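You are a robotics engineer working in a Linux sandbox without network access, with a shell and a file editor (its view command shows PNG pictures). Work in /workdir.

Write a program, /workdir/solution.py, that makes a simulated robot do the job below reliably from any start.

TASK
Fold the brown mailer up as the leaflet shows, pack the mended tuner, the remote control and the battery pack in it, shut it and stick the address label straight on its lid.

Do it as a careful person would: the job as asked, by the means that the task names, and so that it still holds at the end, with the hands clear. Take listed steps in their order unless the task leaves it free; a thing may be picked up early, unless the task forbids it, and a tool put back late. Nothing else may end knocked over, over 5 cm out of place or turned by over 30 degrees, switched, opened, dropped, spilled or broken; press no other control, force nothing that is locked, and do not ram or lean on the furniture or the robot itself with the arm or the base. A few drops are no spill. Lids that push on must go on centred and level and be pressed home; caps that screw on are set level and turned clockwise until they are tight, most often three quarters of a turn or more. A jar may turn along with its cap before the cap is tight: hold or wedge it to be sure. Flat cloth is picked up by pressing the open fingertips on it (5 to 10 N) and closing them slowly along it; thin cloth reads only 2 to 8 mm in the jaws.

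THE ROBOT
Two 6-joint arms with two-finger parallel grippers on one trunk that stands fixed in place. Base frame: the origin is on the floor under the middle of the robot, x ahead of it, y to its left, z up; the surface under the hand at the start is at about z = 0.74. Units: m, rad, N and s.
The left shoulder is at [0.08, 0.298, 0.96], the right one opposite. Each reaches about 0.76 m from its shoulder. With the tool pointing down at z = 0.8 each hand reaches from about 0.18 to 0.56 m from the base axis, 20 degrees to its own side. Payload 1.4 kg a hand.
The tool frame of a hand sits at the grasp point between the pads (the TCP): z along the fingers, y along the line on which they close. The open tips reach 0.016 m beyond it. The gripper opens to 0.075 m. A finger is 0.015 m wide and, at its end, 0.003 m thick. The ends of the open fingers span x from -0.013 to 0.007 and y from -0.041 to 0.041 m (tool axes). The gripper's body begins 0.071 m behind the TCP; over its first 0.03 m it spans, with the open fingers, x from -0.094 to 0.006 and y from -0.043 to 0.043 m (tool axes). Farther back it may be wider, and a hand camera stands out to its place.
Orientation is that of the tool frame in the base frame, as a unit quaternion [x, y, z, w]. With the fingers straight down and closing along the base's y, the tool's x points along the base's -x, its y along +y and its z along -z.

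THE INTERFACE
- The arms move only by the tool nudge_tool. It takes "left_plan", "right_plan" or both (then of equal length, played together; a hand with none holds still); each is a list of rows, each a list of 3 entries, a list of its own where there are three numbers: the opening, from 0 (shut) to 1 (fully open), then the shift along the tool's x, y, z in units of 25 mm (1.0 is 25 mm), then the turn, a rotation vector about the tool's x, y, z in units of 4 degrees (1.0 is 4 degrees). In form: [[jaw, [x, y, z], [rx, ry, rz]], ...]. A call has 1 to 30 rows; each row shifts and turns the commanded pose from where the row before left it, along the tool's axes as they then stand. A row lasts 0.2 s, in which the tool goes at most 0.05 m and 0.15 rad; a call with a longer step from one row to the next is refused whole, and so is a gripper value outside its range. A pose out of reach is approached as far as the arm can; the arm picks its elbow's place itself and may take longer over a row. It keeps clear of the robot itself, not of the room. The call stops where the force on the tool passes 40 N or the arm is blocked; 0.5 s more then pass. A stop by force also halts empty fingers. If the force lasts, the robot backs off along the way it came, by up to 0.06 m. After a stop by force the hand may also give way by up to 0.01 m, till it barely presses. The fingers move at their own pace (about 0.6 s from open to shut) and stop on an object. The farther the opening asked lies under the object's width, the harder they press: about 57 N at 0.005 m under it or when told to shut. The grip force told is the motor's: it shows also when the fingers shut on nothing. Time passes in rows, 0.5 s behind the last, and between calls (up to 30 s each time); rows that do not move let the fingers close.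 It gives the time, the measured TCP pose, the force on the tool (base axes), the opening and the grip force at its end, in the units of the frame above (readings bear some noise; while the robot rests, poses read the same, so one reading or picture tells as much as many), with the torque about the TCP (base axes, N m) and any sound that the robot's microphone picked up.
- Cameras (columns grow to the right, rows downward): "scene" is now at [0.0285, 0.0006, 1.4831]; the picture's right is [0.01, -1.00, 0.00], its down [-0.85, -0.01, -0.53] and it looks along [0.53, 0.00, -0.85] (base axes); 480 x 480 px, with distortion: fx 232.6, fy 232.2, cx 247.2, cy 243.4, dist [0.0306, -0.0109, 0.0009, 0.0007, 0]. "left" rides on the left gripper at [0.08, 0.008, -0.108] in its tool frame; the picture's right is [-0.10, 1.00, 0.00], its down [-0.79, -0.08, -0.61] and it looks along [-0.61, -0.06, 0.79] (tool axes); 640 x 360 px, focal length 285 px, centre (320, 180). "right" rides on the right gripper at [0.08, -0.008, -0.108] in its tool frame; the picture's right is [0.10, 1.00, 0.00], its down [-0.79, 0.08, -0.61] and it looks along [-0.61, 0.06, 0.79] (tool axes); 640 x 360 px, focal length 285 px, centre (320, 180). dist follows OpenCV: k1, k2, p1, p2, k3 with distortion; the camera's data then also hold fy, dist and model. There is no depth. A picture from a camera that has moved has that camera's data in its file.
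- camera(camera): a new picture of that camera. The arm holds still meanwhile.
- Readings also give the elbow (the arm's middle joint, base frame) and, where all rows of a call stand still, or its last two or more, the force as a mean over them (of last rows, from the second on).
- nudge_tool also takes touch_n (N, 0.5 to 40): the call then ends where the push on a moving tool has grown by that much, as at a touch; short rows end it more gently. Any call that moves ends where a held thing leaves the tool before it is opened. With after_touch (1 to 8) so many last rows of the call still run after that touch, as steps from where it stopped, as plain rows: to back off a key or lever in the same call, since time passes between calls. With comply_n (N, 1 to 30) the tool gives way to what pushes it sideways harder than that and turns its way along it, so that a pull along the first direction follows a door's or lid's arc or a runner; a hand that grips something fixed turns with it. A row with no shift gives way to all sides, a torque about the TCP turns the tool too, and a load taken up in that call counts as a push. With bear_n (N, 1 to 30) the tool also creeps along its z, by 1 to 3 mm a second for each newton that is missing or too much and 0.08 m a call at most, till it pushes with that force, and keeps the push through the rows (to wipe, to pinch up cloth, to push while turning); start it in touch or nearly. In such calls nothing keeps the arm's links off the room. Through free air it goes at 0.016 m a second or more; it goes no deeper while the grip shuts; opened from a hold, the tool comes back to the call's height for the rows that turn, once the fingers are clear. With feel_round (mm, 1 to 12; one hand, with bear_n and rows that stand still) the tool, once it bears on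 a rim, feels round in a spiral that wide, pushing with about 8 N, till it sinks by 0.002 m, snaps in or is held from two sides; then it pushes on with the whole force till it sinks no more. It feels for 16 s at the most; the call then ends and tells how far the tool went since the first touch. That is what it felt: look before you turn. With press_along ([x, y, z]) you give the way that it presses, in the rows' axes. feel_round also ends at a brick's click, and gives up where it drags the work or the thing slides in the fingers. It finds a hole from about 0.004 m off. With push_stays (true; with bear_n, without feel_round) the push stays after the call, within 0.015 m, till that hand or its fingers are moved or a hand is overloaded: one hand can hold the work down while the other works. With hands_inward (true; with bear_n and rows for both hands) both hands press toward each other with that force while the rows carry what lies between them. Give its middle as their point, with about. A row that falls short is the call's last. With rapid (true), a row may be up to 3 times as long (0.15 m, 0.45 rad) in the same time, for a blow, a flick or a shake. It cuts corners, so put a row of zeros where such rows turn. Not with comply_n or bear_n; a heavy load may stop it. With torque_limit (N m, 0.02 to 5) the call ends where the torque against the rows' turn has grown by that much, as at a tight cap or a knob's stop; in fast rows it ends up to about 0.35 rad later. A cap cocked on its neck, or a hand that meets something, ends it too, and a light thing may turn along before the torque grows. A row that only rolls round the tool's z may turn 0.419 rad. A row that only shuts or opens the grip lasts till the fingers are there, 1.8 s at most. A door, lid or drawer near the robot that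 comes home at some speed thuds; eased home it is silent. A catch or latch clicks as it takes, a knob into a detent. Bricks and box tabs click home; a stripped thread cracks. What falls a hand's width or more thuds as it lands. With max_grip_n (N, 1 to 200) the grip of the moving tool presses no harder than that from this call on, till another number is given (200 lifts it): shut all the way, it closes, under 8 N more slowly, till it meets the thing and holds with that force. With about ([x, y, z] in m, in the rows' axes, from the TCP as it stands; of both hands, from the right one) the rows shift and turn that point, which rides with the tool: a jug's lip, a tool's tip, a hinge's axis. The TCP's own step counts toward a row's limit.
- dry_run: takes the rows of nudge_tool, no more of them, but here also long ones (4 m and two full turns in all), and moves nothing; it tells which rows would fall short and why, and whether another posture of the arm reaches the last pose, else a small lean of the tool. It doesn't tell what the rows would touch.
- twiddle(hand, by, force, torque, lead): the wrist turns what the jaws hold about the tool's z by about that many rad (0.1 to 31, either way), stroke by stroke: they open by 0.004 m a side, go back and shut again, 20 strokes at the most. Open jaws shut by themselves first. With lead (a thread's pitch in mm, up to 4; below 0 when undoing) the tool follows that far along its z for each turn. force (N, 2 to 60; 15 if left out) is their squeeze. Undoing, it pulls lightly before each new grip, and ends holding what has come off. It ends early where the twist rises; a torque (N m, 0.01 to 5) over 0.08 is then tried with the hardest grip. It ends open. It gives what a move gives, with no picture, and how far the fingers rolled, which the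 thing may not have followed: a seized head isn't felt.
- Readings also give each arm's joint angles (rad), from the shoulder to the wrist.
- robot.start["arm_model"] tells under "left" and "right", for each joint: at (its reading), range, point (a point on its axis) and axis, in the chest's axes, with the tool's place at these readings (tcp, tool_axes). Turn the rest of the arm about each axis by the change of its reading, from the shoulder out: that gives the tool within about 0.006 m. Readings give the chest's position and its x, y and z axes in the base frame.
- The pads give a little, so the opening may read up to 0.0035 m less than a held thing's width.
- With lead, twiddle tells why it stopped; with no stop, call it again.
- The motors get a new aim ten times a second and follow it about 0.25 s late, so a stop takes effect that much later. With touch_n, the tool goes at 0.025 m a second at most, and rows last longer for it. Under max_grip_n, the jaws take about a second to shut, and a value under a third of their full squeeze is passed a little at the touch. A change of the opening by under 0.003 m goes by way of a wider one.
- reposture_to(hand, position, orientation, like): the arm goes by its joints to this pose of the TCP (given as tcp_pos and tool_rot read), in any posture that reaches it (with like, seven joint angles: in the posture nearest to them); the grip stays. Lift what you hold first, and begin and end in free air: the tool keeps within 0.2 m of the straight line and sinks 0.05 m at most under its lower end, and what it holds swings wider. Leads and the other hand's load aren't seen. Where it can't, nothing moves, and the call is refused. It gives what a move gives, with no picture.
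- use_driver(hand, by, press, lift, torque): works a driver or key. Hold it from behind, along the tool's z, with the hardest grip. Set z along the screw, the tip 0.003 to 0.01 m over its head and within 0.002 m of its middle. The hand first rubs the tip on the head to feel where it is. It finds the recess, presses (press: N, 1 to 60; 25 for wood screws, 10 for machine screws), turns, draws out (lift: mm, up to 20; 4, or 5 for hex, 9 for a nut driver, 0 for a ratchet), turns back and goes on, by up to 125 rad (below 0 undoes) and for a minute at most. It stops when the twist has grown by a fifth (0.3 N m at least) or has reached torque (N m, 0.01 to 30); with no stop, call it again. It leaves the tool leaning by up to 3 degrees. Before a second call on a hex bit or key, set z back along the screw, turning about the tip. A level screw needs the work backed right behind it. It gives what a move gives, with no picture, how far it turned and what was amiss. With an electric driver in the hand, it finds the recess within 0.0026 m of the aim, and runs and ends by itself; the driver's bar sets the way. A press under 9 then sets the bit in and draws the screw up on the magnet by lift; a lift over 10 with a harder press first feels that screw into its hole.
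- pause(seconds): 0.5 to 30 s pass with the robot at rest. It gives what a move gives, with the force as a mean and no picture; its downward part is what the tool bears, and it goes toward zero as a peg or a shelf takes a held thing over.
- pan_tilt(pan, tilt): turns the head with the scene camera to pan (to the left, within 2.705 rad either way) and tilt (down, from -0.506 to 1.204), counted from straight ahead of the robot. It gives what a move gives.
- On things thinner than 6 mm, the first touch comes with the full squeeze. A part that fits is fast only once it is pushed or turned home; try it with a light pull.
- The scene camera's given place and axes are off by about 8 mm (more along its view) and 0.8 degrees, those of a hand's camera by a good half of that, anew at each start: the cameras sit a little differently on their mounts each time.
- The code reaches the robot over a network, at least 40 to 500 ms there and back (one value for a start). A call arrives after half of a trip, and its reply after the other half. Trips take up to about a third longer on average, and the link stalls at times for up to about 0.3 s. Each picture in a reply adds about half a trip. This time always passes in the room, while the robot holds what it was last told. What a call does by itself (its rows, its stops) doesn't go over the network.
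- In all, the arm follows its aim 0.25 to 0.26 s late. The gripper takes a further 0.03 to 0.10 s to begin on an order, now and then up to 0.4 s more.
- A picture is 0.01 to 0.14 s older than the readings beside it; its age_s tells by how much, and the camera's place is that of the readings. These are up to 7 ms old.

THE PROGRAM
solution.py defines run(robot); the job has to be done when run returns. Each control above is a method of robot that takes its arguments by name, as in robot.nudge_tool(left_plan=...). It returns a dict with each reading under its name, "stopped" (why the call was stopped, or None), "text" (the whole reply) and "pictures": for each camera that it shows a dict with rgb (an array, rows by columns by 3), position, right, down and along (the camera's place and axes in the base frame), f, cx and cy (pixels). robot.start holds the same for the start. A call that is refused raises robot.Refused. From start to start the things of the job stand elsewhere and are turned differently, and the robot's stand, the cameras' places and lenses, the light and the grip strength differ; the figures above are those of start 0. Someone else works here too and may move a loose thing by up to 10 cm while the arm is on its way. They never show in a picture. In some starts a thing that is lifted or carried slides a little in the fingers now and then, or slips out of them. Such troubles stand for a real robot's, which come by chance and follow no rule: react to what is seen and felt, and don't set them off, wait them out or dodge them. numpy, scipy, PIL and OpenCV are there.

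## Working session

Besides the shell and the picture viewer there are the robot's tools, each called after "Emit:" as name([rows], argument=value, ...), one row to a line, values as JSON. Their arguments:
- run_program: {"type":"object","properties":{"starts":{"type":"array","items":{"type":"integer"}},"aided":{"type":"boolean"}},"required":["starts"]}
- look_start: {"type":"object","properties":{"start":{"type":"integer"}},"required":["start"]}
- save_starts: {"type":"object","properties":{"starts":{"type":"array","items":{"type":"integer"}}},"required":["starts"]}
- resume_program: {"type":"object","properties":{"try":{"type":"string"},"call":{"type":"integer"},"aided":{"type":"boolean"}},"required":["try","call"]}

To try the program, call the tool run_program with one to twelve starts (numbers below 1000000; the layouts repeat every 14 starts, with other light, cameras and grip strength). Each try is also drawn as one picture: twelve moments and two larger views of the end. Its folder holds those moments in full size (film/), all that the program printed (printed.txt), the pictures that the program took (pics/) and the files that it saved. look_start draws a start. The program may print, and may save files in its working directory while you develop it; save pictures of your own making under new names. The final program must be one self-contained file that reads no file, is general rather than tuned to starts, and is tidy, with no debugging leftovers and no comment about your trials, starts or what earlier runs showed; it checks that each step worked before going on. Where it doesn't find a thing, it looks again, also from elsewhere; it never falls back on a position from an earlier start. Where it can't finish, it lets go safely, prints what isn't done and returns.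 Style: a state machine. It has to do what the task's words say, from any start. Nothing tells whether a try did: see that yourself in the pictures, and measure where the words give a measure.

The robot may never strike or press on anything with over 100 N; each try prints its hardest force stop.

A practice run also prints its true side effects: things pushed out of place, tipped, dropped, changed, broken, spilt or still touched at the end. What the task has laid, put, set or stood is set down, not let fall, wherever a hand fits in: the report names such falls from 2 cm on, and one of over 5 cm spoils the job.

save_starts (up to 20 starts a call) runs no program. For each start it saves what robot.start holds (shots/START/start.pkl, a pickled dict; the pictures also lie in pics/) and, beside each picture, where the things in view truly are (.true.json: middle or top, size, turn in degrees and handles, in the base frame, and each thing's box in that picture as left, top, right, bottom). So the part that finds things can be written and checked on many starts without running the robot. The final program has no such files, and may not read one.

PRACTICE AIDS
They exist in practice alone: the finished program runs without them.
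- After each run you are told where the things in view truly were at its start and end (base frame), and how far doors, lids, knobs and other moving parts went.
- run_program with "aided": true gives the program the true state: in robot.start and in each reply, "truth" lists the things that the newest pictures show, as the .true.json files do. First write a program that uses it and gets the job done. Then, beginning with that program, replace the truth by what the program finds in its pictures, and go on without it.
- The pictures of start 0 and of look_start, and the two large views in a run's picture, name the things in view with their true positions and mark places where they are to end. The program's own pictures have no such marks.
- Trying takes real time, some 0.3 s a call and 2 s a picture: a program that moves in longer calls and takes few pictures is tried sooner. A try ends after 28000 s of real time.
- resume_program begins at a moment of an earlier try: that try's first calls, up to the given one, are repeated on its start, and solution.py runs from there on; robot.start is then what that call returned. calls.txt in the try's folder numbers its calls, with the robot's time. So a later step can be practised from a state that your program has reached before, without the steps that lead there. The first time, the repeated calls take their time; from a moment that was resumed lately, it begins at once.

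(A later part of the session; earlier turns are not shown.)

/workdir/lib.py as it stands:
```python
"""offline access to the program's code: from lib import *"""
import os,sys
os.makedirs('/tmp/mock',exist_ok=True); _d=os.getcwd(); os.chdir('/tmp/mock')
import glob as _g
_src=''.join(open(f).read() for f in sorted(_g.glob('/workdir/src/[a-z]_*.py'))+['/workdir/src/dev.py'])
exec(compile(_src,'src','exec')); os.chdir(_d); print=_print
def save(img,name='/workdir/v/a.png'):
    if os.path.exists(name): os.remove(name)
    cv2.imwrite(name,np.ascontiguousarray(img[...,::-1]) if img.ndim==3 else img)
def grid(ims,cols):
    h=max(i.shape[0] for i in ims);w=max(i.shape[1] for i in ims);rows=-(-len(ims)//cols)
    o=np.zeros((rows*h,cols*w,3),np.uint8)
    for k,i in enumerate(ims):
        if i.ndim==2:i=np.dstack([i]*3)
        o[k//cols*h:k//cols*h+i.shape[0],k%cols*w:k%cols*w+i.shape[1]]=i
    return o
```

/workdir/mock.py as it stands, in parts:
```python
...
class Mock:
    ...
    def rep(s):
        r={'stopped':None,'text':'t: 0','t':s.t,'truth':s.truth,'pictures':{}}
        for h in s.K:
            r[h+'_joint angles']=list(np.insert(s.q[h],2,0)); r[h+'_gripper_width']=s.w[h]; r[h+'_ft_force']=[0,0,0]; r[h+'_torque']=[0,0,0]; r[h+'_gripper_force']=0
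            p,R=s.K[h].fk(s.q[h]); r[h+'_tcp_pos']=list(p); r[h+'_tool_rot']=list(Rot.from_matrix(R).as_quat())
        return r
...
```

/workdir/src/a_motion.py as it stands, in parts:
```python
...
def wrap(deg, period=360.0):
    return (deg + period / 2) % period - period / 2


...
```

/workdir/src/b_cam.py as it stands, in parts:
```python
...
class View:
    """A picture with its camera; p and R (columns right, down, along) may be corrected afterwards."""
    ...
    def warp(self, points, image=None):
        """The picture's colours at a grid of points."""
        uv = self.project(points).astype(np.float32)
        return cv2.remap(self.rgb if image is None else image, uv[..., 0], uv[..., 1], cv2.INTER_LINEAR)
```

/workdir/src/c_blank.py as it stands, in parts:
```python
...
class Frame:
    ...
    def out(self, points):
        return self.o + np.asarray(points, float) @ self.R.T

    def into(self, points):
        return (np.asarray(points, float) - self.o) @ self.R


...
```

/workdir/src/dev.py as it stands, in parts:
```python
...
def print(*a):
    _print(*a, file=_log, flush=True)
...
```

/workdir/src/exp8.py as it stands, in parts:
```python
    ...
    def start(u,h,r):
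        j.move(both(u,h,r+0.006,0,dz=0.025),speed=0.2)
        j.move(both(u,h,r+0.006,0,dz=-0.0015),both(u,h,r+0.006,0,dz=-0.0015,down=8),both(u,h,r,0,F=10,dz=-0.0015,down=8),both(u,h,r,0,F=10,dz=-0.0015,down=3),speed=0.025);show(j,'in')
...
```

```bash
cd /workdir && cat >> lib.py <<'E'
import json
def shot(n):
    st=pickle.load(open(f'/workdir/shots/{n}/start.pkl','rb'));T={}
    for c in ['scene','left','right']:
        for t in json.load(open(f'/workdir/shots/{n}/pics/000_{c}.true.json'))['things']: T[t['name']]=t
    t=T['brown mailer'];return st,T,Frame([*t['centre'][:2],0.74],t['yaw']+90)
def topview(v,B,us,vs,step,z=0.0):
    u,w=np.meshgrid(np.arange(us[1],us[0],-step),np.arange(vs[1],vs[0],-step),indexing='ij')
    return v.warp(B.out(np.stack([u,w,np.full_like(u,z)],-1))).copy()
E
python3 - <<'E'
from lib import *
ims=[]
for n in range(14):
    st,T,B=shot(n);im=topview(View(st['pictures']['scene']),B,(-0.22,0.5),(-0.56,0.56),0.0035)
    y=round((0.5+0.137)/0.0035);cv2.line(im,(100,y),(220,y),(255,0,0));cv2.putText(im,str(n),(3,15),0,0.5,(255,255,0));ims.append(im)
    print(n,[(k[:3],(B.into(T[k]['centre'])[:2]*1000).round().tolist(),round(wrap(T[k]['yaw']-B.yaw,180))) for k in('mended tuner','remote control','battery pack','address label') if k in T])
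save(grid(ims,4))
E
```

```text
0 [('men', [450.0, 22.0], -59), ('rem', [117.0, 248.0], 40), ('bat', [317.0, 159.0], 64), ('add', [-195.0, -403.0], 61)]
1 [('men', [-149.0, 203.0], 7), ('rem', [-27.0, 314.0], -80), ('bat', [208.0, 301.0], 39), ('add', [75.0, -321.0], 79)]
2 [('men', [159.0, 321.0], 9), ('rem', [-83.0, 278.0], -20), ('bat', [308.0, 224.0], -62), ('add', [-44.0, -336.0], 84)]
3 [('men', [126.0, 297.0], 43), ('rem', [-76.0, 352.0], -75), ('bat', [-132.0, 218.0], -38), ('add', [71.0, -346.0], 87)]
4 [('men', [179.0, 217.0], -50), ('rem', [-1.0, 316.0], 72), ('bat', [340.0, 269.0], 33), ('add', [-129.0, -321.0], 59)]
5 [('men', [233.0, 220.0], -28), ('rem', [38.0, 279.0], 77), ('bat', [360.0, 153.0], 49), ('add', [-152.0, -426.0], 72)]
6 [('men', [271.0, 241.0], -35), ('rem', [126.0, 306.0], -84), ('bat', [392.0, 118.0], -54), ('add', [-64.0, -369.0], 60)]
7 [('men', [136.0, 247.0], 21), ('rem', [-99.0, 308.0], 86), ('bat', [240.0, 292.0], -46), ('add', [-75.0, -380.0], 77)]
8 [('men', [9.0, 321.0], 35), ('rem', [-157.0, 218.0], -41), ('bat', [102.0, 276.0], 57), ('add', [227.0, -380.0], -59)]
9 [('men', [258.0, 230.0], 5), ('rem', [-67.0, 291.0], -67), ('bat', [208.0, 321.0], -90), ('add', [4.0, -348.0], 75)]
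10 [('men', [220.0, 215.0], -52), ('rem', [43.0, 306.0], 41), ('bat', [328.0, 159.0], 46), ('add', [-186.0, -341.0], 60)]
11 [('men', [174.0, 235.0], 2), ('rem', [-12.0, 310.0], -84), ('bat', [330.0, 181.0], 42), ('add', [-26.0, -352.0], 79)]
12 [('men', [118.0, 307.0], 2), ('rem', [-46.0, 306.0], -86), ('bat', [288.0, 265.0], -63), ('add', [18.0, -428.0], -65)]
13 [('men', [150.0, 327.0], 39), ('rem', [-62.0, 338.0], -82), ('bat', [-120.0, 256.0], 87), ('add', [-59.0, -380.0], 71)]
```

View /workdir/v/a.png

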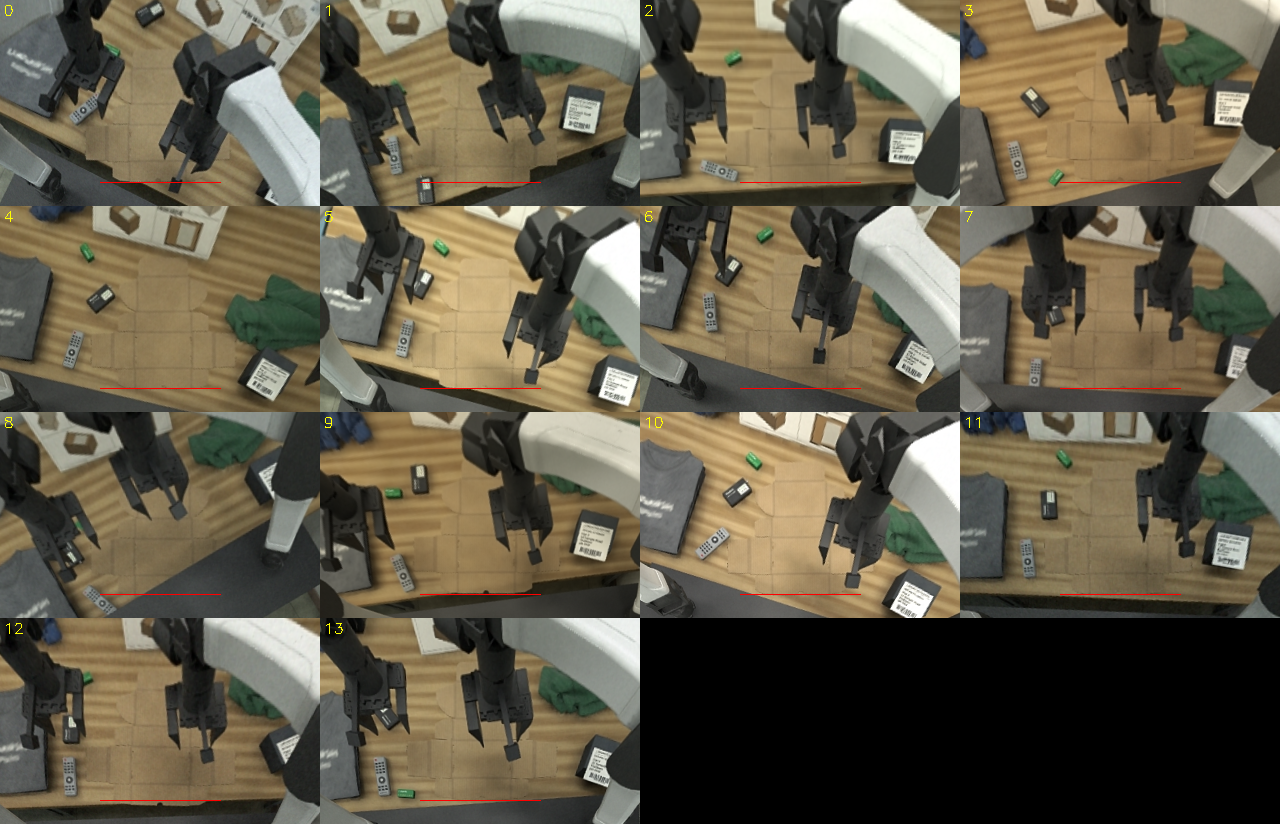

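```bash
cd /workdir && ls && wc -l src/*
```

```text
build.sh
clear.py
last.sh
lib.py
mock.py
mont.py
pics
runs
shots
solution.py
src
start0
t_cal.py
t_cal2.py
t_cal3.py
t_cal4.py
t_dry.py
t_rect.py
t_scene.py
v
  240 src/a_motion.py
   43 src/b_cam.py
  215 src/c_blank.py
   45 src/d_mailer.py
   73 src/dev.py
   54 src/e_job.py
   52 src/exp1.py
   29 src/exp10.py
   26 src/exp11.py
   16 src/exp12.py
   54 src/exp2.py
   23 src/exp3.py
   30 src/exp4.py
   37 src/exp5.py
   28 src/exp6.py
   13 src/exp7.py
   32 src/exp8.py
   12 src/exp9.py
   45 src/kin.py
 1067 total
```

```bash
cd /workdir && cat src/a_motion.py src/d_mailer.py
```

```text
import numpy as np
import cv2
from scipy import ndimage
from scipy.optimize import least_squares
from scipy.spatial.transform import Rotation

# ---------------------------------------------------------------- geometry

X, Y, Z = np.eye(3)
HANDS = ("left", "right")
DOWN = np.diag([-1.0, 1.0, -1.0])
TIP = np.array([0.0, 0.0, 0.016])  # end of the fingers in the tool frame
JAW_MAX = 0.075


def vec(*v):
    return np.array(v, float)


def unit(v):
    return np.asarray(v, float) / np.linalg.norm(v)


def expm(w):
    return cv2.Rodrigues(np.asarray(w, float))[0]


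def logm(R):
    return Rotation.from_matrix(R).as_rotvec()


def rot(axis, deg):
    return expm(unit(axis) * np.radians(deg))


def sind(deg):
    return np.sin(np.radians(deg))


def cosd(deg):
    return np.cos(np.radians(deg))


def wrap(deg, period=360.0):
    return (deg + period / 2) % period - period / 2


def ori(yaw=0.0, pitch=0.0, roll=0.0):
    """Fingers down, leaned by pitch toward the heading yaw, then rolled about themselves."""
    return rot(Z, yaw) @ rot(Y, -pitch) @ DOWN @ rot(Z, roll)


def newton_step(misses, x, size=1e-5):
    """One Gauss-Newton step toward the least squares of misses(x)."""
    r = misses(x)
    J = np.array([misses(x + size * e) - r for e in np.eye(len(x))]).T / size
    return x - np.linalg.lstsq(J, r, rcond=None)[0]


class Failed(Exception):
    """A step did not work."""


# ---------------------------------------------------------------- arms

JOINTS = [0, 1, 3, 4, 5, 6]
STIFFNESS = vec(80, 80, 80, 10, 10, 10)  # N m / rad
LAG = vec(0, 0, 0, 0.45, 0.45, 0.45)  # rows by which the wrist follows later than the arm
PLAY = np.radians([0.22, 0.09, 0.0, 0.04, 0.09, 0.08])  # by which a link trails its motor
# An arm's errors: link angles minus motor readings (6), shift of the tool (3), shift and turn of the camera's mount (6).
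ERROR_GUESS = np.r_[np.radians([0.0, 0.0, 0.4, 0.0, 0.0, 0.0]), np.zeros(9)]
ERROR_SPREAD = np.r_[np.radians([0.5, 0.5, 0.5, 3.0, 3.0, 3.0]), [0.002] * 3, [0.004] * 3, [0.008] * 3]
MIDDLE_POSTURE = vec(0.0, 0.55, 1.5, 0.9, 1.57, 0.0)
LIMIT_MARGIN = 0.10


class Pose:
    """Where the fingertips are to be, the opening, and the force that they are to exert."""

    def __init__(self, p, R, jaw=0.0, push=(0, 0, 0)):
        self.p, self.R, self.jaw, self.push = np.array(p, float), R, jaw, np.array(push, float)

    def but(self, by=(0, 0, 0), jaw=None, push=(0, 0, 0)):
        return Pose(self.p + by, self.R, self.jaw if jaw is None else jaw, push)

    def toward(self, other, s):
        return Pose(self.p + s * (other.p - self.p), self.R @ expm(s * logm(self.R.T @ other.R)),
                    self.jaw + s * (other.jaw - self.jaw), self.push + s * (other.push - self.push))


class Arm:
    def __init__(self, start, hand):
        model, chest = start["arm_model"][hand], np.array(start["chest position"])
        self.hand = hand
        self.side = 1 if hand == "left" else -1
        self.q0 = np.array(model["at"])[JOINTS]
        self.limits = np.array(model["range"])[JOINTS] + [LIMIT_MARGIN, -LIMIT_MARGIN]
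        self.limits[2, 0] = 0.42  # the elbow stays bent
        self.points = np.array(model["point"])[JOINTS] + chest
        self.axes = np.array([unit(model["axis"][j]) for j in JOINTS])
        self.R0 = Rotation.from_matrix(np.array(model["tool_axes"]).T).as_matrix()
        self.p0 = np.array(model["tcp"]) + chest + self.R0 @ TIP
        self.read(start)
        self.sent = Pose(self.p0 - self.R0 @ TIP, self.R0, self.width)
        self.way = np.zeros(6)
        self.set_errors(ERROR_GUESS)
        self.miss = 0.0
        self.q_goal = self.q.copy()
        self.goal = Pose(*self.true_fk(self.q)[:2], self.width)

    def read(self, reply):
        self.q = np.array(reply[self.hand + "_joint angles"])[JOINTS]
        self.width = reply[self.hand + "_gripper_width"]
        self.force = np.array(reply[self.hand + "_ft_force"])

    def aim_is_reading(self, reply):
        self.sent = Pose(reply[self.hand + "_tcp_pos"], Rotation.from_quat(reply[self.hand + "_tool_rot"]).as_matrix(), self.sent.jaw)

    def fk(self, q):
        """Fingertip place, tool axes and Jacobian as the robot itself reckons them."""
        R, t = np.eye(3), np.zeros(3)
        points, axes = np.zeros((6, 3)), np.zeros((6, 3))
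        for i in range(6):
            points[i], axes[i] = R @ self.points[i] + t, R @ self.axes[i]
            R = R @ expm(self.axes[i] * (q[i] - self.q0[i]))
            t = points[i] - R @ self.points[i]
        p = R @ self.p0 + t
        a, r = axes.T, (p - points).T
        return p, R @ self.R0, np.concatenate([a[[1, 2, 0]] * r[[2, 0, 1]] - a[[2, 0, 1]] * r[[1, 2, 0]], a])

    def set_errors(self, errors):
        self.errors, self.offset, self.mount = errors, errors[:6], errors[9:]
        self.shift = errors[6:9] + self.fk(MIDDLE_POSTURE)[0] - self.fk(MIDDLE_POSTURE + self.offset)[0]

    def true_fk(self, q):
        p, R, J = self.fk(q + self.offset)
        return p + self.shift, R, J

    def solve(self, p, R, q=None):
        """Joint readings that bring the fingertips to a pose, and by how much they miss it."""
        q = (self.q_goal if q is None else q).copy()
        weight = vec(1, 1, 1, 0.1, 0.1, 0.1)
        for _ in range(60):
            pc, Rc, J = self.true_fk(q)
            e = weight * np.r_[p - pc, logm(R @ Rc.T)]
            J = weight[:, None] * J
            dq = np.linalg.solve(J.T @ J + 2e-5 * np.eye(6), J.T @ e)
            stuck = ((q <= self.limits[:, 0]) & (dq < 0)) | ((q >= self.limits[:, 1]) & (dq > 0))
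            if stuck.any():
                J[:, stuck] = 0
                dq = np.linalg.solve(J.T @ J + 2e-5 * np.eye(6), J.T @ e)
            if np.abs(dq).max() < 1e-4:
                break
            q = np.clip(q + dq * min(1.0, 0.3 / np.abs(dq).max()), *self.limits.T)
        return q, np.linalg.norm(e)

    def friction(self, q):
        """How far each joint trails its aim (rad); the shoulder's share grows with its load."""
        shoulder = np.clip(0.0165 + 0.016 * np.sin(q[1]), 0.010, 0.031)
        return vec(0.005, shoulder, 0.0175, 0.015, 0.0125, 0.0125) + PLAY

    @property
    def now(self):
        return Pose(*self.true_fk(self.q - PLAY * self.way)[:2], self.goal.jaw)

    def aims(self, poses, lead):
        """Aims for a run of poses; each joint's aim leads by its friction and by the push asked for."""
        aims, at = [], self.q - PLAY * self.way
        for pose in poses:
            q, miss = self.solve(pose.p, pose.R)
            self.miss = max(self.miss, miss)
            moving = np.abs(q - at) > 0.002
            self.way = np.where(moving, np.sign(q - at), self.way)
            at = np.where(moving, q, at)
            give = self.fk(q)[2][:3].T @ pose.push / STIFFNESS
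            aim = np.clip(q + lead * self.way * self.friction(q) + give + LAG * (q - self.q_goal), *(self.limits + [-0.03, 0.03]).T)
            p, R, _ = self.fk(aim)
            aims.append(Pose(p - R @ TIP, R, pose.jaw))
            self.q_goal, self.goal = q, pose
        return aims

    def row(self, aim):
        shift = self.sent.R.T @ (aim.p - self.sent.p)
        turn = np.degrees(logm(self.sent.R.T @ aim.R))
        self.sent = aim
        return [float(np.clip(aim.jaw / JAW_MAX, 0, 1)), (shift / 0.025).tolist(), (turn / 4).tolist()]


def between(first, keys, shift, turn, load=np.inf):
    """Fills in steps between keys, each {arm: Pose}, so that none is longer than the bounds."""
    last, steps = dict(first), []
    for key in keys:
        n = 1
        for arm, pose in key.items():
            was = last[arm]
            size = max(np.linalg.norm(pose.p - was.p) / shift, np.linalg.norm(logm(was.R.T @ pose.R)) / turn,
                       np.linalg.norm(pose.push - was.push) / load)
            n = max(n, int(np.ceil(size - 1e-6)))
        steps += [{arm: was.toward(key.get(arm, was), i / n) for arm, was in last.items()} for i in range(1, n + 1)]
        last.update(key)
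    return steps


class Body:
    def __init__(self, robot):
        self.robot = robot
        self.arms = {hand: Arm(robot.start, hand) for hand in HANDS}
        self.left, self.right = self.arms["left"], self.arms["right"]
        self.reply = robot.start

    def take(self, reply):
        self.reply = reply
        for arm in self.arms.values():
            arm.read(reply)
            if "commanded pose is now the measured one" in reply["text"]:
                arm.aim_is_reading(reply)
        for arm in self.arms.values():
            if arm.hand + " hand out of reach" in reply["text"]:
                self.agree_on_aim(arm)

    def agree_on_aim(self, arm):
        """After a row has fallen short the robot's aim is unknown: it is set to where the hand is."""
        arm.aim_is_reading(self.reply)
        try:
            self.take(self.robot.reposture_to(hand=arm.hand, position=self.reply[arm.hand + "_tcp_pos"],
                                              orientation=self.reply[arm.hand + "_tool_rot"], like=self.reply[arm.hand + "_joint angles"]))
        except self.robot.Refused as refusal:
            print("The hand's aim could not be set:", refusal)

    def move(self, *keys, speed=0.12, rest=1, lead=1.0, **options):
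        """Goes through keys, each {arm: Pose}; the arms of one key arrive together."""
        arms = [arm for arm in self.arms.values() if any(arm in key for key in keys)]
        steps = between({arm: arm.goal for arm in arms}, keys, 0.2 * speed, min(0.1, 0.02 + speed), 2.5)
        steps += steps[-1:] * rest
        for i in range(0, len(steps), 26):
            aims = zip(*[arm.aims([step[arm] for step in steps[i:i + 26]], lead) for arm in arms])
            aims = between({arm: arm.sent for arm in arms}, [dict(zip(arms, aim)) for aim in aims], 0.049, 0.148)
            for j in range(0, len(aims), 30):
                plans = {arm.hand + "_plan": [arm.row(aim[arm]) for aim in aims[j:j + 30]] for arm in arms}
                self.take(self.robot.nudge_tool(**plans, **options))


# ---------------------------------------------------------------- the mailer as it folds

def panel_table():
    """Each panel's parent, hinge point, hinge axis and outline, all on the flat blank. Paired panels are (name, side)."""
    def both_sides(*half):
        return list(half) + [(u, -v) for u, v in half[::-1]]

    table = {"floor": (None, (0, 0), Y, both_sides((-0.064, 0.103), (0.064, 0.103))),
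             "front": ("floor", (-0.064, 0), Y, both_sides((-0.064, 0.1005), (-0.137, 0.1005))),
             "back": ("floor", (0.064, 0), -Y, both_sides((0.064, 0.1005), (0.1377, 0.1005))),
             "lid": ("back", (0.1377, 0), -Y, both_sides((0.1377, 0.092), (0.262, 0.092))),
             "tuck": ("lid", (0.262, 0), -Y, both_sides((0.262, 0.088), (0.305, 0.088), (0.323, 0.08), (0.3295, 0.062)))}
    for s in (1, -1):
        def add(name, parent, hinge, *outline):
            table[name, s] = (parent, (0, s * hinge), s * X, [(u, s * v) for u, v in outline])

        for name, t in (("front", -1), ("back", 1)):
            ear = (0.067, 0.1005), (0.067, 0.157), (0.071, 0.161), (0.119, 0.161), (0.133, 0.136), (0.1346, 0.1005)
            add(name + " ear", name, 0.1005, *[(t * u, v) for u, v in ear])
        add("outer", "floor", 0.103, (-0.0653, 0.103), (-0.0653, 0.1766), (0.0653, 0.1766), (0.0653, 0.103))
        add("top", ("outer", s), 0.1766, (-0.061, 0.1766), (-0.061, 0.1833), (0.061, 0.1833), (0.061, 0.1766))
        add("inner", ("top", s), 0.1833, (-0.061, 0.1833), (-0.058, 0.254), (0.058, 0.254), (0.061, 0.1833))
        add("wing", "lid", 0.092, (0.141, 0.092), (0.165, 0.132), (0.193, 0.157), (0.232, 0.157), (0.2554, 0.092))
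    return {name: (parent, vec(*hinge, CARD / 2), axis, np.array([(u, v, CARD / 2) for u, v in outline]))
            for name, (parent, hinge, axis, outline) in table.items()}


PANELS = panel_table()


def placement(panel, folds):
    """The turn and shift that take a panel from the flat blank to where the folds (degrees by panel) put it."""
    parent, hinge, axis, _ = PANELS[panel]
    if parent is None:
        return np.eye(3), np.zeros(3)
    R, t = placement(parent, folds)
    turn = rot(axis, folds.get(panel, 0.0))
    return R @ turn, t + R @ (hinge - turn @ hinge)


def folded(panel, folds, points):
    R, t = placement(panel, folds)
    return np.asarray(points, float) @ R.T + t
```

```bash
cd /workdir && cat src/b_cam.py src/c_blank.py src/e_job.py
```

```text
# ---------------------------------------------------------------- pictures

class View:
    """A picture with its camera; p and R (columns right, down, along) may be corrected afterwards."""

    def __init__(self, picture):
        self.rgb = np.asarray(picture["rgb"], np.uint8)
        self.p = np.array(picture["position"], float)
        self.R = Rotation.from_matrix(np.array([picture[k] for k in ("right", "down", "along")]).T).as_matrix()
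        self.f = vec(picture["f"], picture.get("fy", picture["f"]))
        self.c = vec(picture["cx"], picture["cy"]) - 0.5
        self.dist = np.array(picture.get("dist", np.zeros(5)), float)
        self.size = self.rgb.shape[1::-1]

    def project(self, points, p=None, R=None):
        local = (np.asarray(points) - (self.p if p is None else p)) @ (self.R if R is None else R)
        depth = np.maximum(local[..., 2], 1e-3)
        x, y = np.clip(local[..., 0] / depth, -2, 2), np.clip(local[..., 1] / depth, -2, 2)
        k1, k2, p1, p2, _ = self.dist
        r2 = np.minimum(x * x + y * y, 2.5)
        gain = 1 + k1 * r2 + k2 * r2 * r2
        xd = x * gain + 2 * p1 * x * y + p2 * (r2 + 2 * x * x)
        yd = y * gain + p1 * (r2 + 2 * y * y) + 2 * p2 * x * y
        return np.stack([xd, yd], -1) * self.f + self.c

    def rays(self, pixels):
        K = np.array([[self.f[0], 0, self.c[0]], [0, self.f[1], self.c[1]], [0, 0, 1]])
        xy = cv2.undistortPoints(np.asarray(pixels, float).reshape(-1, 1, 2), K, self.dist).reshape(-1, 2)
        return np.c_[xy, np.ones(len(xy))] @ self.R.T

    def on_level(self, pixels, z):
        rays = self.rays(pixels)
        return self.p + rays * ((z - self.p[2]) / rays[:, 2:])

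    def inside(self, pixels, margin=0):
        return ((pixels >= margin) & (pixels <= np.array(self.size) - 1 - margin)).all(-1)

    def warp(self, points, image=None):
        """The picture's colours at a grid of points."""
        uv = self.project(points).astype(np.float32)
        return cv2.remap(self.rgb if image is None else image, uv[..., 0], uv[..., 1], cv2.INTER_LINEAR)


# ---------------------------------------------------------------- the flat blank
# The mailer's own axes: u from the front wall to the lid, v to the left, origin under the middle of its floor.

CARD = 0.003
SLOT = 0.0045


def crease_list():
    """The creases, cuts and slots of the flat blank: two ends and the width of the dark band."""
    lines = [((u, -half), (u, half), 0.006) for u, half in ((-0.064, 0.096), (0.064, 0.096), (0.1377, 0.088), (0.262, 0.084))]
    for s in (1, -1):
        lines += [((-0.058, s * 0.103), (0.058, s * 0.103), 0.006), ((-0.056, s * 0.18), (0.056, s * 0.18), 0.012),
                  ((-0.126, s * 0.1002), (-0.072, s * 0.1002), 0.006), ((0.072, s * 0.1002), (0.126, s * 0.1002), 0.006),
                  ((0.146, s * 0.092), (0.254, s * 0.092), 0.006)]
        for t in (1, -1):
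            lines += [((t * 0.0662, s * 0.11), (t * 0.0662, s * 0.154), 0.002), ((t * 0.022, s * 0.0968), (t * 0.045, s * 0.0968), SLOT)]
    return lines


def crease_pieces(length):
    """The creases cut in short pieces: middles, directions, widths."""
    pieces = []
    for a, b, width in crease_list():
        a, b = vec(*a, CARD), vec(*b, CARD)
        n = max(1, round(np.linalg.norm(b - a) / length))
        pieces += [(a + (b - a) * (i + 0.5) / n, unit(b - a), width) for i in range(n)]
    return [np.array(column) for column in zip(*pieces)]


class Frame:
    def __init__(self, origin, yaw):
        self.o, self.yaw, self.R = np.array(origin, float), yaw, rot(Z, yaw)

    def out(self, points):
        return self.o + np.asarray(points, float) @ self.R.T

    def into(self, points):
        return (np.asarray(points, float) - self.o) @ self.R


def brownness(rgb):
    """Where a picture shows card or wood."""
    r, g, b = cv2.GaussianBlur(rgb, (0, 0), 1.0).astype(np.float32).transpose(2, 0, 1) + 1
    return (r > 1.25 * b) & (r > 1.02 * g) & (g > 1.1 * b) & (r > 55)


def log_grey(view):
    """Log brightness; not a number where the picture is not brown."""
    grey = np.log(view.rgb.astype(np.float32) @ np.float32([0.35, 0.55, 0.1]) + 4)
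    grey[~ndimage.binary_erosion(ndimage.binary_closing(brownness(view.rgb), iterations=3))] = np.nan
    return grey


def darkness_map(view, frame, us, vs, step):
    """Narrow dark bands, seen from above on a grid in a frame."""
    u, v = np.meshgrid(np.arange(*us, step), np.arange(*vs, step), indexing="ij")
    points = frame.out(np.stack([u, v, np.full_like(u, CARD)], -1))
    grey = view.warp(points, log_grey(view))
    known = np.isfinite(grey) & view.inside(view.project(points), 2)
    grey, weight = np.where(known, grey, 0).astype(np.float32), known.astype(np.float32)

    def blur(size):
        return cv2.GaussianBlur(grey, (0, 0), size / step) / (cv2.GaussianBlur(weight, (0, 0), size / step) + 1e-6)

    return np.clip(blur(0.006) - blur(0.002), -0.03, 0.03) * weight


def match_creases(view, near, reach, turns):
    """The blank's frame by a search within reach of near, and how well the creases match there."""
    step, us, vs = 0.002, vec(-0.13, 0.28), vec(-0.2, 0.2)
    shape = (len(np.arange(*us, step)), len(np.arange(*vs, step)))
    drawn, card = np.zeros(shape, np.float32), np.zeros(shape, np.float32)

    def cell(p):
        return round((p[1] - vs[0]) / step), round((p[0] - us[0]) / step)

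    for a, b, width in crease_list():
        cv2.line(drawn, cell(a), cell(b), 1.0, max(2, round(width / step) - 1))
    for a, b in (((-0.125, -0.14), (0.125, 0.14)), ((-0.055, -0.2), (0.055, 0.2)), ((0.1, -0.1), (0.28, 0.1))):
        cv2.rectangle(card, cell(a), cell(b), 1.0, -1)
    pattern = (cv2.GaussianBlur(drawn, (0, 0), 1.2) - cv2.GaussianBlur(drawn, (0, 0), 3.5)) * card
    best = (-1.0, near)
    for turn in turns:
        frame = Frame(near.o, near.yaw + turn)
        dark = darkness_map(view, frame, us + [-reach, reach], vs + [-reach, reach], step)
        energy = cv2.matchTemplate(dark * dark, card, cv2.TM_CCORR) + 2e-5 * card.sum()
        score = cv2.matchTemplate(dark, pattern, cv2.TM_CCORR) / np.sqrt(energy * (pattern ** 2).sum())
        i, j = np.unravel_index(score.argmax(), score.shape)
        if score[i, j] > best[0]:
            best = (score[i, j], Frame(frame.out([i * step - reach, j * step - reach, 0]), frame.yaw))
    return best[1], best[0]


def find_creases(view, frame, reach, length=0.02):
    """Pieces of crease near where a frame puts them: their middles and directions, and the pixels where they are seen."""
    middles, ways, widths = crease_pieces(length)
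    across = np.abs(np.cross(Z, ways))
    step = 0.0005
    offsets = np.arange(-reach - 0.024, reach + 0.0241, step)
    along = np.linspace(-0.45, 0.45, 15) * length
    points = frame.out(middles[:, None, None] + along[None, :, None, None] * ways[:, None, None]
                       + offsets[None, None, :, None] * across[:, None, None])
    flat = points.reshape(-1, len(offsets), 3)
    grey = np.where(view.inside(view.project(flat), 2), view.warp(flat, log_grey(view)), np.nan)
    dips = []
    for width, profile in zip(widths, grey.reshape(points.shape[:3]).mean(1)):
        gap = round((0.5 * width + 0.002) / step)
        smooth = ndimage.gaussian_filter1d(profile, 0.2 * width / step, truncate=2)
        before, after = np.roll(smooth, gap) - smooth, np.roll(smooth, -gap) - smooth
        dip = np.nan_to_num((before + after) / 2 - 0.25 * np.maximum(np.abs(before - after) - 0.1, 0), nan=-1)
        dips.append(dip / 0.06 * (dip < 0.25) if width > 0.005 else dip / 0.1)
    dips = np.array(dips)
    guess = np.zeros(len(dips))
    if reach > 0.004:
        votes = np.clip(dips - 0.2, 0, np.where(widths > 0.005, 1, 2)[:, None])
        for axis in (0, 1):
            group = across[:, axis] > 0.5
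            guess[group] = best_shear(votes[group], middles[group], offsets, reach)
    near = np.where(np.abs(offsets - guess[:, None]) <= min(reach, 0.004), dips, -1)
    rows, k = np.arange(len(near)), near.argmax(1).clip(1, len(offsets) - 2)
    good = (near[rows, k] > 0.4) & (np.minimum(near[rows, k - 1], near[rows, k + 1]) > 0) & (widths != SLOT)
    return middles[good], ways[good], view.project(frame.out(middles + offsets[k, None] * across))[good]


def best_shear(votes, middles, offsets, reach):
    """The offsets, linear over the blank, that collect the most votes."""
    step = offsets[1] - offsets[0]
    weight = votes.max(1) + 1e-6
    places = middles[:, :2] - np.average(middles[:, :2], 0, weight)
    slopes = np.linspace(-1, 1, 17) * min(0.08, 4 * reach)
    a, b, c = np.meshgrid(slopes, slopes, np.arange(-reach, reach, 2 * step), indexing="ij")
    trials = np.c_[a.ravel(), b.ravel()] @ places.T + c.reshape(-1, 1)
    index = np.rint((trials - offsets[0]) / step).astype(int).clip(0, len(offsets) - 1)
    return trials[votes[np.arange(len(votes)), index].sum(1).argmax()]


def line_misses(view, frame, seen, p=None, R=None):
    """By how many pixels the seen pieces lie beside their lines."""
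    middles, ways, pixels = seen
    a = view.project(frame.out(middles), p, R)
    d = view.project(frame.out(middles + 0.002 * ways), p, R) - a
    return (d[:, 0] * (pixels - a)[:, 1] - d[:, 1] * (pixels - a)[:, 0]) / (np.linalg.norm(d, axis=1) + 1e-9)


# ---------------------------------------------------------------- the arms' true geometry

class HandView(View):
    """A hand camera's picture, placed by the arm's corrected geometry."""

    def __init__(self, picture, arm):
        super().__init__(picture)
        p, R, _ = arm.fk(arm.q)
        self.arm, self.q, self.width = arm, arm.q - PLAY * arm.way, arm.width
        self.on_tool = R.T @ (self.p - p), R.T @ self.R
        self.place()

    def mounted(self):
        return self.on_tool[0] + self.arm.mount[:3], expm(self.arm.mount[3:]) @ self.on_tool[1]

    def place(self):
        p, R, _ = self.arm.true_fk(self.q)
        place, axes = self.mounted()
        self.p, self.R = p + R @ place, R @ axes


def finger_corners(width):
    return np.array([[0.0065, s * (width / 2 + 0.0012), 0.0] for s in (1, -1)])


def find_fingertips(views):
    """Pixels of the two fingers' corners, from pictures with the same opening."""
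    view = views[0]
    grey = np.percentile([v.rgb[..., 0] for v in views], 70, axis=0).astype(np.float32)
    found = []
    for x, y in view.project(finger_corners(view.width), *view.mounted()).astype(int):
        patch = cv2.resize(grey[y - 20:y + 20, x - 20:x + 20], None, fx=4, fy=4, interpolation=cv2.INTER_CUBIC)
        labels, _ = ndimage.label(patch < (np.percentile(patch, 2) + np.percentile(patch, 70)) / 2)
        rows, columns = np.nonzero(labels == np.bincount(labels[labels > 0]).argmax())
        top = rows < rows.min() + 6
        found.append((vec(columns[top].mean() + 0.5, rows.min()) / 4 - 0.5) + [x - 20, y - 20])
    return np.array(found)


def fit_arms(views, frame, tips):
    """Fits the arms' errors and the blank's frame to the creases and fingertips seen; gives the frame."""
    first = {view.arm: view for view in views}

    def apply(x):
        for arm, errors in zip(first, x[3:].reshape(len(first), -1)):
            if not np.array_equal(errors, arm.errors):
                arm.set_errors(errors.copy())
                for view in views:
                    if view.arm is arm:
                        view.place()
        blank = Frame(frame.o + [x[0], x[1], 0], frame.yaw + np.degrees(x[2]))
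        return blank, np.concatenate([line_misses(view, blank, view.seen) for view in views])

    def misses(x):
        out = [apply(x)[1] * weights, x[:3] / [0.03, 0.03, 0.05]]
        for arm, view in first.items():
            out.append((arm.errors - ERROR_GUESS) / ERROR_SPREAD)
            if arm in tips:
                out.append(2 * (view.project(finger_corners(view.width), *view.mounted()) - tips[arm]).ravel())
        return np.concatenate(out)

    x, weights = np.concatenate([np.zeros(3)] + [arm.errors for arm in first]), 0.4
    for scale in (20.0, 4.0, 2.0, 1.5, 1.5):
        x = newton_step(misses, x)
        blank, missed = apply(x)
        weights = 0.4 / np.sqrt(1 + (missed / scale) ** 4)
    for arm in first:
        arm.goal = Pose(*arm.true_fk(arm.q_goal)[:2], arm.goal.jaw)
    return blank


# ---------------------------------------------------------------- the job

TABLE = 0.74


class Job(Body):
    def __init__(self, robot):
        super().__init__(robot)
        self.box = None

    def parked(self, arm):
        return Pose([0.27, arm.side * 0.42, 0.95], ori(arm.side * 10), JAW_MAX)

    def look(self, arm=None):
        name = arm.hand if arm else "scene"
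        picture = self.robot.camera(camera=name)["pictures"][name]
        return HandView(picture, arm) if arm else View(picture)

    def viewpoint(self, arm, target, R, distance):
        """The pose in which the hand's camera looks at a point from a distance."""
        camera, along = vec(0.08, 0.008 * arm.side, -0.124), unit([-0.61, -0.06 * arm.side, 0.79])
        return Pose(target - R @ (camera + distance * along), R, JAW_MAX)

    def find_blank(self):
        self.take(self.robot.pan_tilt(pan=0.0, tilt=1.05))
        self.move({arm: self.parked(arm) for arm in self.arms.values()}, speed=0.2)
        self.box, score = match_creases(self.look(), Frame([0.35, 0, TABLE], 0), 0.2, np.arange(-50, 51, 2))

    def measure_arms(self):
        """Each hand's camera looks at the blank from several sides, which tells where the fingers truly are."""
        views, tips = [], {}
        for arm in self.arms.values():
            own = []
            for u, v, heading, pitch, roll, distance in ((0.0, 0.0, -30, -15, -10, 0.26), (0.01, 0.03, -70, 5, 20, 0.22),
                                                         (0.03, 0.0, -40, -10, 70, 0.22), (0.0, -0.06, -40, 20, 0, 0.21),
                                                         (0.13, 0.0, -10, 0, -20, 0.24), (0.02, 0.08, -10, -10, -40, 0.21)):
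                R = ori(arm.side * heading, pitch, arm.side * roll)
                pose = self.viewpoint(arm, self.box.out([u, arm.side * v, 0]), R, distance)
                pose.p[0] += max(0.0, 0.2 - (pose.p + R @ vec(0.09, 0, -0.124))[0], 0.21 - (pose.p - 0.2 * R[:, 2])[0])
                self.move({arm: pose}, speed=0.2, rest=2)
                view = self.look(arm)
                view.seen = find_creases(view, self.box, 0.02 if own else 0.045)
                own.append(view)
                self.box = fit_arms(own, self.box, {})
            tips[arm] = find_fingertips(own)
            self.box = fit_arms(own, self.box, tips)
            for view in own:
                view.seen = find_creases(view, self.box, 0.01)
            views += own
            self.move({arm: arm.goal.but(by=0.08 * Z)}, {arm: self.parked(arm)}, speed=0.2)
        self.box = fit_arms(views, self.box, tips)
        self.views, self.tips = views, tips
```

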